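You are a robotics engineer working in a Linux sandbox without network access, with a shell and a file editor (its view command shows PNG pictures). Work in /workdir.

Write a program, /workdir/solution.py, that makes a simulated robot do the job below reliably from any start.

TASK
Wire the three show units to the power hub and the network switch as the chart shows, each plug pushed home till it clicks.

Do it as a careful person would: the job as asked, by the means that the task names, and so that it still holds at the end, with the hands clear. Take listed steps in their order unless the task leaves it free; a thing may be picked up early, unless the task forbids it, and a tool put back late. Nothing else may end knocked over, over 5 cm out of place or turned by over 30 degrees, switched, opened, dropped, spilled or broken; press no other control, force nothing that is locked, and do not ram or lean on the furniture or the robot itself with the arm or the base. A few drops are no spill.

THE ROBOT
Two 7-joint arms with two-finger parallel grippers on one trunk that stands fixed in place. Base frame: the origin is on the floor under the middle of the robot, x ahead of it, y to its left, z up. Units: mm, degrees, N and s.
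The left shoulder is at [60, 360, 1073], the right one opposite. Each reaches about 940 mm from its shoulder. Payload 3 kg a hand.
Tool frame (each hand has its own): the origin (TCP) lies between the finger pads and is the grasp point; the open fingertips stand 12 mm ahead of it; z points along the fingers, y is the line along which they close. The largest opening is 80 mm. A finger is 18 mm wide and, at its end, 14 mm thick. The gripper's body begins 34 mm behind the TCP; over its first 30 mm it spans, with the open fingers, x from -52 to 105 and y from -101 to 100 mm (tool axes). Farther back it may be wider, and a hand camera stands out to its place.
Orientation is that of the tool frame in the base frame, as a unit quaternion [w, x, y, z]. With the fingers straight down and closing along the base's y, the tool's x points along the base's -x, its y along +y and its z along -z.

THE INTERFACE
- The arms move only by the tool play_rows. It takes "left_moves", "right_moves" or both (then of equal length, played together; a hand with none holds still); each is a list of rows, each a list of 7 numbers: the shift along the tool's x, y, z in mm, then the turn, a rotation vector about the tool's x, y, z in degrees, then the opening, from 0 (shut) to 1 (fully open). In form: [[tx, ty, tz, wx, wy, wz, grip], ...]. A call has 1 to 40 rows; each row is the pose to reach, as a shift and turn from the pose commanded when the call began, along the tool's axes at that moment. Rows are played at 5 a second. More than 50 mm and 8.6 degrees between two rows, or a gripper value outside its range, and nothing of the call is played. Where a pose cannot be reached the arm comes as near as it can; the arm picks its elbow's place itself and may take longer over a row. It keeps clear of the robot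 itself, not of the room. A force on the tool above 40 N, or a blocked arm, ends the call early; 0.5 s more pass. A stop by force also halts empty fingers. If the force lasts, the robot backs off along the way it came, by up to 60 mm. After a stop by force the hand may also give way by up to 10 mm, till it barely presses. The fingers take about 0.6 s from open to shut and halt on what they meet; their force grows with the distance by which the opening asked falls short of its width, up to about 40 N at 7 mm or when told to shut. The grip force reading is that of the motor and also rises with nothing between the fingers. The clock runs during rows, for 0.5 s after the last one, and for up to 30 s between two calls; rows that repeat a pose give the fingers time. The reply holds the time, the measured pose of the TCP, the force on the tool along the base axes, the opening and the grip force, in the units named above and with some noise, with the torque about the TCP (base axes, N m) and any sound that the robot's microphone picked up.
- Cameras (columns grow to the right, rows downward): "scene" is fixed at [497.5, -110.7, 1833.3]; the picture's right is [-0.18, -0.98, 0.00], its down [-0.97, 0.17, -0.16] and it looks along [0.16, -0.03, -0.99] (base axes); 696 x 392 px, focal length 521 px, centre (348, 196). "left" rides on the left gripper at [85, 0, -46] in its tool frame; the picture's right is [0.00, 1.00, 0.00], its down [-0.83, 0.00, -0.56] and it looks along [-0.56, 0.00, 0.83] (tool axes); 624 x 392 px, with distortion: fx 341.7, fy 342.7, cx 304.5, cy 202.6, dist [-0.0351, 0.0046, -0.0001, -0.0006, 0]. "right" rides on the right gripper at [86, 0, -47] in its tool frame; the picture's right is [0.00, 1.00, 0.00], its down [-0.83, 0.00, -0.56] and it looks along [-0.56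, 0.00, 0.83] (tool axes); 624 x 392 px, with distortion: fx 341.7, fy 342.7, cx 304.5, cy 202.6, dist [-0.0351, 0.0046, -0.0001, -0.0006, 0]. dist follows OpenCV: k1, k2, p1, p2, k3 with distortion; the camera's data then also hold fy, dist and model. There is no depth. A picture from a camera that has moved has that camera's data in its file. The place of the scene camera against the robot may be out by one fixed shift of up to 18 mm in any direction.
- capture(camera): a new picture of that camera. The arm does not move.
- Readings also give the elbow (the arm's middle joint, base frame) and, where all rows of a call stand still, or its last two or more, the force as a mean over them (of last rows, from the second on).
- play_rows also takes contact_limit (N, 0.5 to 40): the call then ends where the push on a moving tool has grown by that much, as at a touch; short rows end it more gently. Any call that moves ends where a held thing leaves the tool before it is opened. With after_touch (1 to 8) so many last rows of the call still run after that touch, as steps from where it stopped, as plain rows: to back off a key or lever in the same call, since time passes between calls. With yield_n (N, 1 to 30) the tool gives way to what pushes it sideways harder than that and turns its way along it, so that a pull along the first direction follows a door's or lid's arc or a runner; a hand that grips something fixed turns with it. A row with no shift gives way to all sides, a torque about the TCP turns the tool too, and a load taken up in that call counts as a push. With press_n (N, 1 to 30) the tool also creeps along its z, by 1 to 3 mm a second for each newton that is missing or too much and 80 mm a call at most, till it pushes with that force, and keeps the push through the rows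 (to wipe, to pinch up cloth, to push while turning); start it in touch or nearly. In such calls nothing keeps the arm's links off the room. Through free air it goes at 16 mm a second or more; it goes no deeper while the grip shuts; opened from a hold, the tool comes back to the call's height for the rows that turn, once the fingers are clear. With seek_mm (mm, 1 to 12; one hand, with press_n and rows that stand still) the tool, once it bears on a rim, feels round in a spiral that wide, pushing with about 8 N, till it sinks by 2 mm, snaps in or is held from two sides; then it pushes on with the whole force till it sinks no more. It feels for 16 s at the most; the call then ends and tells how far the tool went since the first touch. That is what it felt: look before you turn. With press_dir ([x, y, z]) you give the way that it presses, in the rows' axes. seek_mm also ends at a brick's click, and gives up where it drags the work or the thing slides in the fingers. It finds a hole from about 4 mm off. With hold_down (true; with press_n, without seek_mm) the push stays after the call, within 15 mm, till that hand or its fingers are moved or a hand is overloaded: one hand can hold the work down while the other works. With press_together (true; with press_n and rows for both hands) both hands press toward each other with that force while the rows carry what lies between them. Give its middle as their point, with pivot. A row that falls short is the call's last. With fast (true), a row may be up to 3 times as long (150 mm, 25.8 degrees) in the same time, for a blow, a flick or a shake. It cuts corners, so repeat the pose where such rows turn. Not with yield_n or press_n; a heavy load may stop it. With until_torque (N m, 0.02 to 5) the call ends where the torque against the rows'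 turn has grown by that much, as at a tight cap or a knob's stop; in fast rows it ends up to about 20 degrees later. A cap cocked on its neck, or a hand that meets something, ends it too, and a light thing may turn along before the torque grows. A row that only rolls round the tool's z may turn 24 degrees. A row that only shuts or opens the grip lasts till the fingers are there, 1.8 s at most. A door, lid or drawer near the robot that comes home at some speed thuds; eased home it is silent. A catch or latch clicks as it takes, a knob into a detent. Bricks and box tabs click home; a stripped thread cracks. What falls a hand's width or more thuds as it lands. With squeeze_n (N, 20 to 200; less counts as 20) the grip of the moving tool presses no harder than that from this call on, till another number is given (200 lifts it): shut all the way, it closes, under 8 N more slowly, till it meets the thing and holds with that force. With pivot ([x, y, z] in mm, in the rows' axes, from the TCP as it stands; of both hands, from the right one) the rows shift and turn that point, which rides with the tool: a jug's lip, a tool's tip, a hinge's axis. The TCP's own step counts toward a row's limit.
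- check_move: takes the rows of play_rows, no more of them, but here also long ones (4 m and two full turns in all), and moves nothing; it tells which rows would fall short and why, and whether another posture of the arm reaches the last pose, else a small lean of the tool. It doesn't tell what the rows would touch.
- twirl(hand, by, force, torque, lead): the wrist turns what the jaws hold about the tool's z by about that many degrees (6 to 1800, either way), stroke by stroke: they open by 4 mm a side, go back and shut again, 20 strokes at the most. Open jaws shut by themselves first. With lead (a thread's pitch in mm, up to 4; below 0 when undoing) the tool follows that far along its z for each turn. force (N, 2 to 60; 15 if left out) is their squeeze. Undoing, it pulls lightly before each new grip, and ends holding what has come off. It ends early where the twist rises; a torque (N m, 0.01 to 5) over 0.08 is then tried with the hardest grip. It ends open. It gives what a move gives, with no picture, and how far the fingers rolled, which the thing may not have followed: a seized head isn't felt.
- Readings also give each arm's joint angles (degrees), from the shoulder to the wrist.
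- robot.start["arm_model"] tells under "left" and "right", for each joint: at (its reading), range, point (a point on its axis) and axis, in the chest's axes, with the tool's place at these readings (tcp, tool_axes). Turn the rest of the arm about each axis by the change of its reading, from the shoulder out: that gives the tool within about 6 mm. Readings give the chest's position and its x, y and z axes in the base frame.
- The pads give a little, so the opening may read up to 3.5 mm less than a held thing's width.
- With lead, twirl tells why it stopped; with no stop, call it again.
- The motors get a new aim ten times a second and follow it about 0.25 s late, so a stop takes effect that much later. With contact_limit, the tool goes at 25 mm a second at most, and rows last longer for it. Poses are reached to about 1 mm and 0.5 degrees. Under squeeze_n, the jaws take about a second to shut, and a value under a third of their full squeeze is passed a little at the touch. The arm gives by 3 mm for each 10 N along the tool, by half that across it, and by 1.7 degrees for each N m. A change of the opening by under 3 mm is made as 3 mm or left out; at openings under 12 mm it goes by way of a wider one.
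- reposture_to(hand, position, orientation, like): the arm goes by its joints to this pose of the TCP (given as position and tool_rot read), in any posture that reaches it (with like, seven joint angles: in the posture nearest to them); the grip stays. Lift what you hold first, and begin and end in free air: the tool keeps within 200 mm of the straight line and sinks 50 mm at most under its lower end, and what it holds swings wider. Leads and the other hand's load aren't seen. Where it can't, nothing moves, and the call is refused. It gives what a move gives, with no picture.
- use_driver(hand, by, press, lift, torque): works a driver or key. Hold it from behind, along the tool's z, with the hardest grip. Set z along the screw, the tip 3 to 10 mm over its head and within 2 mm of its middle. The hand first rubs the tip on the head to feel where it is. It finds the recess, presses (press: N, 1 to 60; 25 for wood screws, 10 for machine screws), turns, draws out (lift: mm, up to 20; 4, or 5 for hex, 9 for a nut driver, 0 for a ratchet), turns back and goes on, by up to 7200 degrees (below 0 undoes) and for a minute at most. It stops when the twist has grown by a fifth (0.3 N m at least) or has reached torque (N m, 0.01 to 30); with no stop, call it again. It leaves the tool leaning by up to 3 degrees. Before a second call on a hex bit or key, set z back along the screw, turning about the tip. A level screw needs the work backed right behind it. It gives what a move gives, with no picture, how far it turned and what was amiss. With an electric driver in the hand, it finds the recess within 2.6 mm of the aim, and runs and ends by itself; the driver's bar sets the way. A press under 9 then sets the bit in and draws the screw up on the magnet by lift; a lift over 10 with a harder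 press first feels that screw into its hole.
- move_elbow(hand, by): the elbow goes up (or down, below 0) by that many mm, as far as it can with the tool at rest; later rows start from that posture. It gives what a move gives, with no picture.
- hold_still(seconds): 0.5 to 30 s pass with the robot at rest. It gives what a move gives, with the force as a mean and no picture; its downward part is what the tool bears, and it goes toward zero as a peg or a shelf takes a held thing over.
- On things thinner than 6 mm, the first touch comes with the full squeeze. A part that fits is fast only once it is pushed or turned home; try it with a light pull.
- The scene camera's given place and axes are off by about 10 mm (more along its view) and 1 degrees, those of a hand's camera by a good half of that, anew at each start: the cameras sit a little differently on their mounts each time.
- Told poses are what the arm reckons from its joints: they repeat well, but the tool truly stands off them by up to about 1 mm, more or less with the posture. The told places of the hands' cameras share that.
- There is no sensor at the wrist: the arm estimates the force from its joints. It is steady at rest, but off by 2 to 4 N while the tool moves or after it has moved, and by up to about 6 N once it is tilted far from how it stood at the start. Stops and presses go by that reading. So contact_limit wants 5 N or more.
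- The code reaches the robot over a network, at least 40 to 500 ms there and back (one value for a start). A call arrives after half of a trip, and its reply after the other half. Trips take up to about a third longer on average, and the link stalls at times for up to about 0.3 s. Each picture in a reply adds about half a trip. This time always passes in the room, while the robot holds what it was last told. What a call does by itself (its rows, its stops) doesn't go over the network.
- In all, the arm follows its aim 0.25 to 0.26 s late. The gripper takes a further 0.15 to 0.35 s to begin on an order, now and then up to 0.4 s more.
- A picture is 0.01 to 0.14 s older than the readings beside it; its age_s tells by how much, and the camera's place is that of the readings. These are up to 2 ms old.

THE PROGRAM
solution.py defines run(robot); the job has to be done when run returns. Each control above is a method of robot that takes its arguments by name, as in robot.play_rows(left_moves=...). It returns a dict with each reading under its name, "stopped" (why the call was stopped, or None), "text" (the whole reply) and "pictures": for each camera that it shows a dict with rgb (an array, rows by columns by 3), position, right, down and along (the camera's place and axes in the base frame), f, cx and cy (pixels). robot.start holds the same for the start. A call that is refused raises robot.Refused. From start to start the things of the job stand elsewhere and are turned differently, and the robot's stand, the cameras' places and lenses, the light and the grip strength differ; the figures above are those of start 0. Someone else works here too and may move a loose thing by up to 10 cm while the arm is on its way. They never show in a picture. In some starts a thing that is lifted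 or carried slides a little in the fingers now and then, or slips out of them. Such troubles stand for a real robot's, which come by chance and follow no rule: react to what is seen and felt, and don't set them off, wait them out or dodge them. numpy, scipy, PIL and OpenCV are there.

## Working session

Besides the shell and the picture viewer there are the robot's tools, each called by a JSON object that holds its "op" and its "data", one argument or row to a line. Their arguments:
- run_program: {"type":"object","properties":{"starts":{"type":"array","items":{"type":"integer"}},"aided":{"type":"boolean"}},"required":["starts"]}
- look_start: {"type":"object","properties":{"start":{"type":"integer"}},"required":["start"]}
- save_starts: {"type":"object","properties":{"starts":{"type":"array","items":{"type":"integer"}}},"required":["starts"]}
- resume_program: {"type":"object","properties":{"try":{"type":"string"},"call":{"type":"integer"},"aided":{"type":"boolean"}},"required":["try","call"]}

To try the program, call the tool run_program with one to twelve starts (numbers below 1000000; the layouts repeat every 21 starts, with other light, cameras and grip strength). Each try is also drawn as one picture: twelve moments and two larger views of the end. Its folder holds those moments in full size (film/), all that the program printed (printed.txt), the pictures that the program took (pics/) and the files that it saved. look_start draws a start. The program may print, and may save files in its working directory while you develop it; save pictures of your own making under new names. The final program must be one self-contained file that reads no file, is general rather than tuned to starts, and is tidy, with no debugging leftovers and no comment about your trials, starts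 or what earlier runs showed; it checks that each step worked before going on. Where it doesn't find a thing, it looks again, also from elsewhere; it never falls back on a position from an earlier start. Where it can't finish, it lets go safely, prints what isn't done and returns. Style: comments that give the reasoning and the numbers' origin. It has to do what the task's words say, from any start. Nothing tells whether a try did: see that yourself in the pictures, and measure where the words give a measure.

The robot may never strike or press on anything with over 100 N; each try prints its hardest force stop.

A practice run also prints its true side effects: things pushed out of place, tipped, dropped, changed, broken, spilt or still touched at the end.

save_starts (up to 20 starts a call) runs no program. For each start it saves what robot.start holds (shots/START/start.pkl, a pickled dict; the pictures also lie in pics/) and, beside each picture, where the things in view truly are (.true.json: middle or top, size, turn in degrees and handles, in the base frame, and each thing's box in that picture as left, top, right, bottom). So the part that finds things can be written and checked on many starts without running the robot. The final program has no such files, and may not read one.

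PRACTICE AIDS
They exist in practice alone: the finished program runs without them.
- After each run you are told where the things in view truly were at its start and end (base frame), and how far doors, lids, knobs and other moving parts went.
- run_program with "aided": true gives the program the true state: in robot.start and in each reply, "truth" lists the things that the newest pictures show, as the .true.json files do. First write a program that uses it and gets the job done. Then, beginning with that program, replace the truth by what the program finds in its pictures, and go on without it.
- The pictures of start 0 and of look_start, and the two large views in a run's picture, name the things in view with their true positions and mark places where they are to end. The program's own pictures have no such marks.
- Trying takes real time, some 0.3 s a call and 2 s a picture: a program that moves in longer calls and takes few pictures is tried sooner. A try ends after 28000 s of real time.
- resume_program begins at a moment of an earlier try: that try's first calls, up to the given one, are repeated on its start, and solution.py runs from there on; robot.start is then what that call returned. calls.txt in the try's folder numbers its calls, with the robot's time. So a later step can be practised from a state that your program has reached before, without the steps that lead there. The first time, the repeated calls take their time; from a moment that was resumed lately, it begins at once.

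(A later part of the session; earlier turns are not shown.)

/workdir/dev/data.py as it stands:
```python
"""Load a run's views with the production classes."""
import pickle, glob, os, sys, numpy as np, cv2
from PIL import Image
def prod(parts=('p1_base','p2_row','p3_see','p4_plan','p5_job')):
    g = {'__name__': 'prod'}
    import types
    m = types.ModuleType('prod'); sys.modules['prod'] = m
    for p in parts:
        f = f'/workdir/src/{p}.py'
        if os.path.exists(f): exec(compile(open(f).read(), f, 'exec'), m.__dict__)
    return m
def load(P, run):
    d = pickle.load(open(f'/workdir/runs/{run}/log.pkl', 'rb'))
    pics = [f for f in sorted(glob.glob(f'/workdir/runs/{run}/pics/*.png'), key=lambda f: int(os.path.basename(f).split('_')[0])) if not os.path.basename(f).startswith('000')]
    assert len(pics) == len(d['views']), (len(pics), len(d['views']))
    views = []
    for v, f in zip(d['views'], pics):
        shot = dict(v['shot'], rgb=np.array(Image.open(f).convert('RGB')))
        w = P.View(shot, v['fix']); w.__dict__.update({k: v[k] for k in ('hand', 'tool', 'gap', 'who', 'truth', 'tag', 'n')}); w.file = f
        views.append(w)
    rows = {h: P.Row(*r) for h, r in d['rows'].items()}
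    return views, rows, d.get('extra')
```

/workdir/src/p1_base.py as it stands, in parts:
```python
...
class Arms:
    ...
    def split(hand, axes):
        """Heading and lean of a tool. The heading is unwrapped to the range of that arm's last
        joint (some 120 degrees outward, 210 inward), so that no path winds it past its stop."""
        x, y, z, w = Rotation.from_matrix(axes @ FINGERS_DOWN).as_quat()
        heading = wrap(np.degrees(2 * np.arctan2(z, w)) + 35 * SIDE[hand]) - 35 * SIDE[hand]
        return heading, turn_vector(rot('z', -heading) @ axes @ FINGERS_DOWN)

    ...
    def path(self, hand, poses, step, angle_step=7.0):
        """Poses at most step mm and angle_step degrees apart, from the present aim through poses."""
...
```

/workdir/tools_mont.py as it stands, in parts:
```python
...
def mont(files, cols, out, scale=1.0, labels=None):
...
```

```bash
cd /workdir && f=runs/009_start0/log.txt; awk '($1+0>=108 && $1+0<=113) || ($1+0>=133 && $1+0<=137) || ($1+0>=389 && $1+0<=395) || ($1+0>=560 && $1+0<=563) || ($1=="##" && $4=="grasp" && (substr($2,2)+0==109 ||substr($2,2)+0==133||substr($2,2)+0==390||substr($2,2)+0==560))' $f | cut -c1-250; python3 dev/steps.py 009_start3 009_start8 | cut -c1-170 | awk '{k=$2 $3 $4 $5; n[k]++; if (n[k]<3) print}'
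```

```text
108 pic left _spy_look
109 check left ['every row is in reach']
## [109 t=164] grasp left [746.4 -28.4 756.3] h-65 p4 r17 w10.2 q-1.2 move c13.3
110 pick left  t 166.5 [741.4, -29.9, 769.2] F [0.5, 0.9, 0.7] gap 17.2 
111 pick left {'contact_limit': 8} t 168.1 [745.1, -28.8, 759.1] F [-0.3, -0.8, 1.9] gap 17.2 ['touch']
112 let_go left  t 169.0 [745.2, -28.8, 759.1] F [-0.4, -0.9, 1.9] gap 17.2 
113 let_go left  t 170.4 [736.3, -30.8, 848.3] F [0.2, -0.8, 0.0] gap 17.2 
133 check left ['every row is in reach']
## [133 t=200] grasp left [740.3 -103.7 756.6] h90 p-2 r-17 w14.0 q-0.8 move c14.5
134 pick left  t 202.4 [736.0, -103.5, 768.9] F [0.1, 0.5, 0.3] gap 24.4 
135 pick left {'contact_limit': 8} t 203.9 [739.2, -103.5, 759.8] F [-0.7, 0.5, 2.7] gap 24.4 ['touch']
136 let_go left  t 204.9 [739.3, -103.4, 759.8] F [-0.3, 0.4, 1.8] gap 24.4 
137 let_go left  t 206.2 [730.0, -102.3, 848.5] F [-0.2, 0.1, -1.2] gap 24.4 
389 pic left _spy_look
390 check left ['every row is in reach']
## [390 t=643] grasp left [696.9 -9.2 752.8] h-57 p20 r0 w4.3 q3.6 move c13.6
391 pick left  t 646.2 [694.1, -5.3, 765.7] F [-0.4, -0.5, 1.0] gap 11.1 
392 pick left {'contact_limit': 8} t 647.7 [697.2, -7.6, 758.0] F [0.4, -0.6, 2.8] gap 11.2 ['touch']
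393 let_go left  t 648.7 [697.2, -7.6, 758.1] F [0.4, -0.7, 2.5] gap 11.2 
394 let_go left  t 650.1 [691.0, 1.3, 847.2] F [0.1, -0.4, -0.7] gap 11.1 
395 survey left+right  t 652.8 [595.8, 39.2, 945.3] F [0.8, -0.6, -0.6] gap 79.9 
560 check left ['every row is in reach']
## [560 t=892] grasp left [740.4 -103.5 756.6] h90 p-2 r-17 w14.0 q-0.9 move c14.5
561 pick left  t 894.9 [736.2, -103.2, 769.9] F [-0.3, 0.5, 1.0] gap 23.9 
562 pick left {'contact_limit': 8} t 896.5 [740.3, -103.3, 759.8] F [-1.0, 0.1, 1.1] gap 23.8 ['touch']
563 let_go left  t 897.5 [740.2, -103.5, 759.9] F [-1.0, -0.1, 0.8] gap 23.9 
== 009_start3
  43 L red[757 133 744] h-89 m0.78 -> server power | z744.3 t1.1 r0 m0.84 | p-1 r10 w10.2 q2.0 move c13.2
  61 L green[736 67 744] h87 m0.59 -> node network | z744.7 t-1.2 r2 m0.79 | p3 r-17 w14.0 q-1.0 D c3.3 gap3.5
  80 L white[704 457 744] h85 m0.77 -> hub 19 V | z744.2 t-0.5 r0 m0.68 | p9 r0 w10.2 q3.9 D c0.0 gap9.0 SNAP
 104 L white[675 54 744] h-75 m0.79 -> node power | z745.1 t1.0 r0 m0.62 | p5 r-6 w10.2 q2.3 D c1.1 gap8.6 SNAP
 128 R blue[588 29 744] h101 m0.80 -> miner network | z746.3 t-1.9 r0 m0.81 | p8 r0 w14.0 q4.6 D c0.0 gap13.1 SNAP
 152 R blue[648 -366 744] h-74 m0.78 -> switch 3 | z746.2 t-0.5 r2 m0.83 | p9 r-0 w14.0 q4.2 D c0.0 gap13.1 SNAP
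 182 R black[608 -205 744] h-92 m0.71 -> miner power | z746.2 t1.3 r0 m0.66 | p11 r-0 w10.2 q3.9 D c0.0 gap9.0 SNAP
 212 L black[618 410 744] h85 m0.66 -> hub 5 V | z744.4 t1.2 r0 m0.80 | p11 r0 w10.2 q3.8 D c0.0 gap9.0 SNAP
 242 L red[757 133 744] h-87 m0.82 -> server power | z744.5 t0.4 r0 m0.86 | p-2 r10 w10.2 q2.0 move c13.2
 266 R yellow[671 -199 744] h-88 m0.28 -> switch 1 | z746.4 t-1.5 r-1 m0.56 | None
 285 L green[732 66 744] h90 m0.62 -> node network | z745.1 t-1.6 r2 m0.75 | p2 r-13 w14.0 q-0.3 D c2.9 gap13.1 SNAP
 315 R green[736 -316 744] h-74 m0.62 -> switch 2 | z747.0 t-1.4 r1 m0.73 | p3 r13 w14.0 q0.8 D c2.1 gap13.0 SNAP
 345 L red[757 134 744] h-88 m0.84 -> server power | z744.5 t0.9 r0 m0.86 | p-1 r10 w10.2 q2.2 move c13.1
 369 R yellow[671 -199 744] h-88 m0.41 -> switch 1 | z746.7 t-2.1 r-1 m0.56 | None
 412 L yellow[647 314 744] h92 m0.61 -> server network DRAG | z744.2 t-1.3 r-1 m0.70 | p9 r-0 w14.0 q4.1 D c0.0 gap13.1 draw_out lay_down
 436 R yellow[679 -155 744] h-62 m0.32 -> switch 1 | z746.8 t0.1 r2 m0.34 | None
 449 L yellow[604 340 744] h92 m0.55 -> server network DRAG | z744.2 t-0.8 r-0 m0.70 | p9 r0 w14.0 q4.0 D c0.0 gap13.1 draw_out lay_down
 473 R yellow[669 -96 744] h-53 m0.32 -> switch 1 | z746.5 t1.8 r-179 m0.47 | None
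 486 L red[758 134 744] h-87 m0.77 -> server power | z743.8 t1.2 r0 m0.84 | p-1 r10 w10.2 q1.6 move c13.4 FORCE:pick FORCE:let_go FORCE:let_go FORCE:survey FORCE:survey
 504 L yellow[640 384 744] h76 m0.53 -> server network DRAG FORCE:park FORCE:look_closely FORCE:look_closely FORCE:look_closely | z744.4 t-1.0 r1 m0.72 | p9 r0 w14.0 q4.2
 528 L red[757 134 744] h-88 m0.78 -> server power FORCE:park FORCE:look_closely FORCE:look_closely FORCE:look_closely | z744.4 t0.6 r0 m0.85 | p-1 r10 w10.2 q1.9 move c1
 546 R yellow[640 -61 744] h-67 m0.46 -> switch 1 FORCE:park FORCE:look_closely FORCE:look_closely FORCE:look_closely | z746.4 t-1.1 r1 m0.65 | p9 r0 w14.0 q4.5 D c0.0 FO
 582 R yellow[640 -61 744] h-67 m0.48 -> switch 1 FORCE:park FORCE:look_closely FORCE:look_closely FORCE:look_closely | z746.7 t-0.7 r2 m0.65 | p9 r-0 w14.0 q4.7 D c0.0 F
 606 L yellow[617 224 744] h89 m0.57 -> server network FORCE:park FORCE:look_closely FORCE:look_closely FORCE:look_closely | z744.3 t-0.9 r1 m0.69 | p9 r-0 w14.0 q4.0 D c
 630 L red[759 135 744] h-88 m0.70 -> server power FORCE:park FORCE:look_closely FORCE:look_closely FORCE:look_closely | z744.6 t0.5 r0 m0.67 | p-2 r10 w10.2 q2.1 move c1
 648 L red[759 135 744] h-87 m0.71 -> server power FORCE:park FORCE:look_closely FORCE:look_closely FORCE:look_closely | z744.3 t1.3 r0 m0.68 | p-1 r6 w10.2 q1.2 move c13
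[882 t=1484] Not plugged in: hub 12 V, server power
[882 t=1484] END real 1692 cpu 187
== 009_start8
  43 L red[818 441 744] h74 m0.74 -> hub 12 V | z743.3 t0.1 r0 m0.85 | None
  56 R green[731 -347 744] h-78 m0.62 -> switch 2 | z746.2 t-1.3 r-0 m0.81 | p3 r13 w14.0 q0.4 D c2.3 gap13.5 SNAP
  80 R green[542 8 744] h115 m0.74 -> node network | z746.0 t-0.9 r1 m0.77 | p9 r0 w14.0 q4.6 D c0.0 gap13.1 SNAP
 104 L white[649 421 744] h94 m0.94 -> hub 19 V | z744.8 t-0.1 r0 m0.77 | p10 r0 w10.2 q4.4 D c0.0 gap9.0 SNAP
 128 L white[673 15 744] h-65 m0.73 -> node power | z745.8 t-8.2 r0 m0.44 | None
 141 R blue[691 -11 744] h89 m0.72 -> miner network | z745.9 t-0.7 r4 m0.84 | p9 r-0 w14.0 q4.4 D c0.0 gap13.1 SNAP
 165 R blue[653 -365 744] h-81 m0.79 -> switch 3 | z746.3 t-0.7 r-1 m0.86 | p9 r0 w14.0 q4.8 D c0.0 gap13.1 SNAP
 189 L white[671 18 744] h-66 m0.91 -> node power | z745.1 t-0.1 r0 m0.73 | p10 r-10 w10.2 q0.3 D c2.0 gap8.8 SNAP
 219 L red[817 440 744] h74 m0.79 -> hub 12 V | z742.3 t0.2 r0 m0.85 | None
 238 R black[620 -285 744] h-95 m0.79 -> miner power | z745.9 t0.9 r0 m0.66 | p11 r-0 w10.2 q4.2 D c0.0 gap8.8 nosnap lay_down
 272 L yellow[569 265 744] h100 m0.31 -> server network DRAG | z745.4 t2.3 r90 m0.72 | p12 r0 w4.3 q3.3 move c13.5 gap3.4 draw_out lay_down
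 296 R yellow[695 -202 744] h-38 m0.39 -> switch 1 | z747.3 t-1.7 r175 m0.65 | p2 r-0 w14.0 q6.5 move c11.8
 314 L red[818 440 744] h75 m0.74 -> hub 12 V | z743.6 t-0.5 r0 m0.85 | None
 327 R yellow[695 -201 744] h-36 m0.40 -> switch 1 | z747.5 t-1.7 r-176 m0.64 | p8 r0 w14.0 q5.8 move c11.6
 345 R black[625 -287 744] h-95 m0.79 -> miner power | z746.2 t0.4 r0 m0.68 | p10 r0 w10.2 q4.5 D c0.0 gap8.8 SNAP
 369 L black[623 319 744] h90 m0.68 -> hub 5 V | z744.4 t1.2 r0 m0.81 | p11 r-0 w10.2 q3.7 D c0.0 gap9.0 nosnap lay_down
 395 L black[656 386 744] h71 m0.64 -> hub 5 V | z744.2 t0.6 r0 m0.83 | p11 r0 w10.2 q3.6 D c0.0
 413 L black[656 386 744] h72 m0.66 -> hub 5 V | z744.0 t0.7 r0 m0.84 | p11 r0 w10.2 q3.4 D c0.0
 431 L red[818 440 744] h74 m0.73 -> hub 12 V | z743.2 t-1.1 r0 m0.85 | p-3 r-17 w10.2 q-2.1 move c14.0
 449 R yellow[690 -207 744] h-57 m0.34 -> switch 1 | z747.1 t-1.6 r-176 m0.58 | None
 462 L black[656 385 744] h72 m0.66 -> hub 5 V | z744.4 t1.0 r0 m0.84 | p11 r-0 w10.2 q3.8 D c0.0
 480 L red[818 439 744] h76 m0.72 -> hub 12 V | z743.3 t0.1 r0 m0.85 | p-2 r-17 w10.2 q-1.8 move c14.6
 498 L yellow[588 290 744] h105 m0.52 -> server network DRAG | z745.5 t2.9 r-175 m0.73 | p13 r0 w14.0 q4.6 move c10.2
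 553 R yellow[690 -207 744] h-58 m0.32 -> switch 1 | z748.4 t1.3 r-136 m0.52 | None
 566 L red[733 98 744] h-102 m0.79 -> server power DRAG | z744.3 t0.9 r0 m0.84 | p-1 r17 w10.2 q-0.7 move c13.3 gap0.0
 585 L yellow[590 291 744] h106 m0.51 -> server network DRAG | z745.4 t3.4 r-175 m0.73 | p13 r0 w14.0 q4.3 move c10.4 FORCE:pick gap13.1 FORCE:pick FORCE:pick draw_out FO
 615 R yellow[685 -180 744] h-99 m0.28 -> switch 1 FORCE:park FORCE:look_closely FORCE:look_closely FORCE:look_closely | z751.5 t-14.7 r156 m0.55 | None FORCE:survey FORC
 653 L yellow[622 332 744] h91 m0.56 -> server network DRAG FORCE:park FORCE:look_closely FORCE:look_closely FORCE:look_closely | z745.8 t6.0 r-170 m0.73 | p16 r-0 w14.0 
 683 R yellow[688 -168 744] h-104 m0.09 -> switch 1 FORCE:park FORCE:look_closely FORCE:look_closely FORCE:look_closely | z752.0 t-15.8 r137 m0.58 | None FORCE:survey FOR
 721 L yellow[624 344 744] h93 m0.56 -> server network DRAG FORCE:park FORCE:look_closely FORCE:look_closely FORCE:look_closely | z745.7 t3.2 r-164 m0.74 | p13 r-0 w14.0 
 751 R yellow[689 -162 744] h-102 m0.13 -> switch 1 FORCE:park FORCE:look_closely FORCE:look_closely FORCE:look_closely | z751.8 t-15.5 r136 m0.56 | None FORCE:survey FOR
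 789 L yellow[652 350 744] h91 m0.58 -> server network DRAG FORCE:park FORCE:look_closely FORCE:look_closely FORCE:look_closely | z745.8 t3.6 r-165 m0.74 | p14 r-0 w14.0 
 813 R yellow[696 -158 744] h-87 m0.56 -> switch 1 FORCE:park FORCE:look_closely FORCE:look_closely FORCE:look_closely | z752.3 t-1.4 r168 m0.72 | p9 r-0 w14.0 q7.0 move 
 835 R yellow[627 -182 744] h-99 m0.56 -> switch 1 FORCE:park FORCE:look_closely FORCE:look_closely FORCE:look_closely | z747.5 t5.9 r178 m0.72 | p16 r0 w14.0 q4.8 move c
 863 R yellow[635 -181 744] h-97 m0.33 -> switch 1 FORCE:park FORCE:look_closely FORCE:look_closely FORCE:look_closely | z747.1 t1.8 r89 m0.73 | p12 r-0 w4.3 q4.2 move c1
[885 t=1557] Not plugged in: hub 12 V, server power, server network, switch 1
[885 t=1557] END real 2064 cpu 201
```

```bash
cd /workdir && awk '($1+0>=493 && $1+0<=507)' runs/009_start3/log.txt | cut -c1-420; echo; awk '($1+0>=52 && $1+0<=55)' runs/009_start3/log.txt | cut -c1-250;  grep -m3 -B3 -A2 "40 N" runs/009_start8/log.txt | cut -c1-420; grep -c "40 N" runs/009_start8/log.txt
```

```text
493 pic left _spy_look
494 check left ['every row is in reach']
495 pick left  t 875.7 [753.7, 119.9, 768.7] F [-1.5, -0.8, 1.4] gap 17.6 
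496 pick left {'contact_limit': 8} t 877.0 [754.5, 120.3, 766.0] F [-1.9, -0.1, 2.7] gap 17.6 ['stops so far: 1, the hardest at 40 N', 'stopped in row 3 (left hand): the force on the tool passed its limit at 40 N (the readings are from after the stop); the commanded pose is now the mea']
497 let_go left  t 878.0 [754.6, 120.1, 766.2] F [-1.5, -0.4, 2.5] gap 17.6 ['stops so far: 1, the hardest at 40 N']
498 let_go left  t 879.6 [750.0, 119.5, 849.3] F [-1.2, 0.0, 1.4] gap 17.6 ['stops so far: 1, the hardest at 40 N']
499 survey left+right  t 883.1 [596.8, 189.7, 946.6] F [-1.6, 0.1, 0.2] gap 79.5 ['stops so far: 1, the hardest at 40 N']
500 pic left _spy_look
501 pic right _spy_look
502 survey left+right  t 886.4 [597.7, 475.4, 947.6] F [-1.1, -1.8, 0.0] gap 79.5 ['stops so far: 1, the hardest at 40 N']
503 pic left _spy_look
504 pic right _spy_look
505 park right  t 891.3 [596.7, -375.5, 947.7] F [-4.1, 0.2, 0.7] gap 80.0 ['stops so far: 1, the hardest at 40 N']
506 look_closely left  t 894.6 [587.8, 393.5, 846.3] F [-0.5, -0.6, 0.7] gap 79.5 ['stops so far: 1, the hardest at 40 N']
507 pic left _spy_look

52 pick left  t 79.9 [754.7, 120.2, 768.2] F [-0.1, -2.0, 1.6] gap 17.4 
53 pick left {'contact_limit': 8} t 81.3 [755.1, 120.1, 766.0] F [-0.7, -0.1, 1.4] gap 17.4 ['touch']
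54 let_go left  t 82.4 [755.0, 119.9, 766.1] F [-1.5, 0.6, 2.1] gap 17.4 
55 let_go left  t 84.0 [749.8, 119.6, 848.7] F [-0.8, -1.2, 0.7] gap 17.4 
593 check left ['every row is in reach']
## [593 t=1045] grasp left [591.9 285.7 752.7] h111 p13 r0 w14.0 q4.3 move c10.4
594 pick left  t 1048.8 [593.5, 282.6, 766.0] F [-1.4, 0.1, -1.1] gap 21.8 
595 pick left {'contact_limit': 8} t 1050.5 [591.4, 285.2, 754.3] F [-2.6, 0.2, 0.1] gap 21.8 ['stops so far: 1, the hardest at 40 N', 'stopped in row 5 (left hand): the force on the tool passed its limit at 40 N (the readings are from after the stop); the commanded pose is now the mea']
596 pick left  t 1052.0 [591.4, 285.2, 754.3] F [-2.4, 0.2, -0.9] gap 13.1 ['stops so far: 1, the hardest at 40 N']
597 pick left  t 1053.9 [596.0, 276.0, 823.7] F [-1.3, -0.3, -1.5] gap 13.1 ['stops so far: 1, the hardest at 40 N']
598 draw_out left {'contact_limit': 14} t 1061.9 [430.9, 256.9, 884.0] F [0.4, -2.0, -0.6] gap 13.1 ['stops so far: 1, the hardest at 40 N']
599 lay_down left {'contact_limit': 14} t 1071.7 [621.9, 325.7, 808.5] F [-3.9, -0.5, -0.4] gap 13.1 ['stops so far: 1, the hardest at 40 N']
157
```

```bash
cd /workdir && cat > dev/pic.py <<'EOF'
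"""pic.py cols scale run:n,n,n ...  -> v/a.png (the first picture at or after each call number)"""
import sys; sys.path[:0]=['/workdir','/workdir/dev']
from data import *; from tools_mont import mont
ims=[];lab=[]
for a in sys.argv[3:]:
    run,ns=a.split(':'); d=pickle.load(open(f'/workdir/runs/{run}/log.pkl','rb'))
    pics=[f for f in sorted(glob.glob(f'/workdir/runs/{run}/pics/*.png'), key=lambda f: int(os.path.basename(f).split('_')[0])) if not os.path.basename(f).startswith('000')]
    for n in ns.split(','):
        k=next(i for i,v in enumerate(d['views']) if v['n']>=int(n))
        ims.append(cv2.imread(pics[k])[::-1,::-1].copy()); lab.append(f"{run[4:]} {d['views'][k]['n']}")
mont(ims,int(sys.argv[1]),'/workdir/v/a.png',float(sys.argv[2]),lab)
EOF
python3 dev/pic.py 3 0.85 009_start3:265,269,273 009_start0:381,385,389 009_start0:519,523,527 009_start8:127,131,135 009_start3:596,620,94
```

```text
(no output)
```

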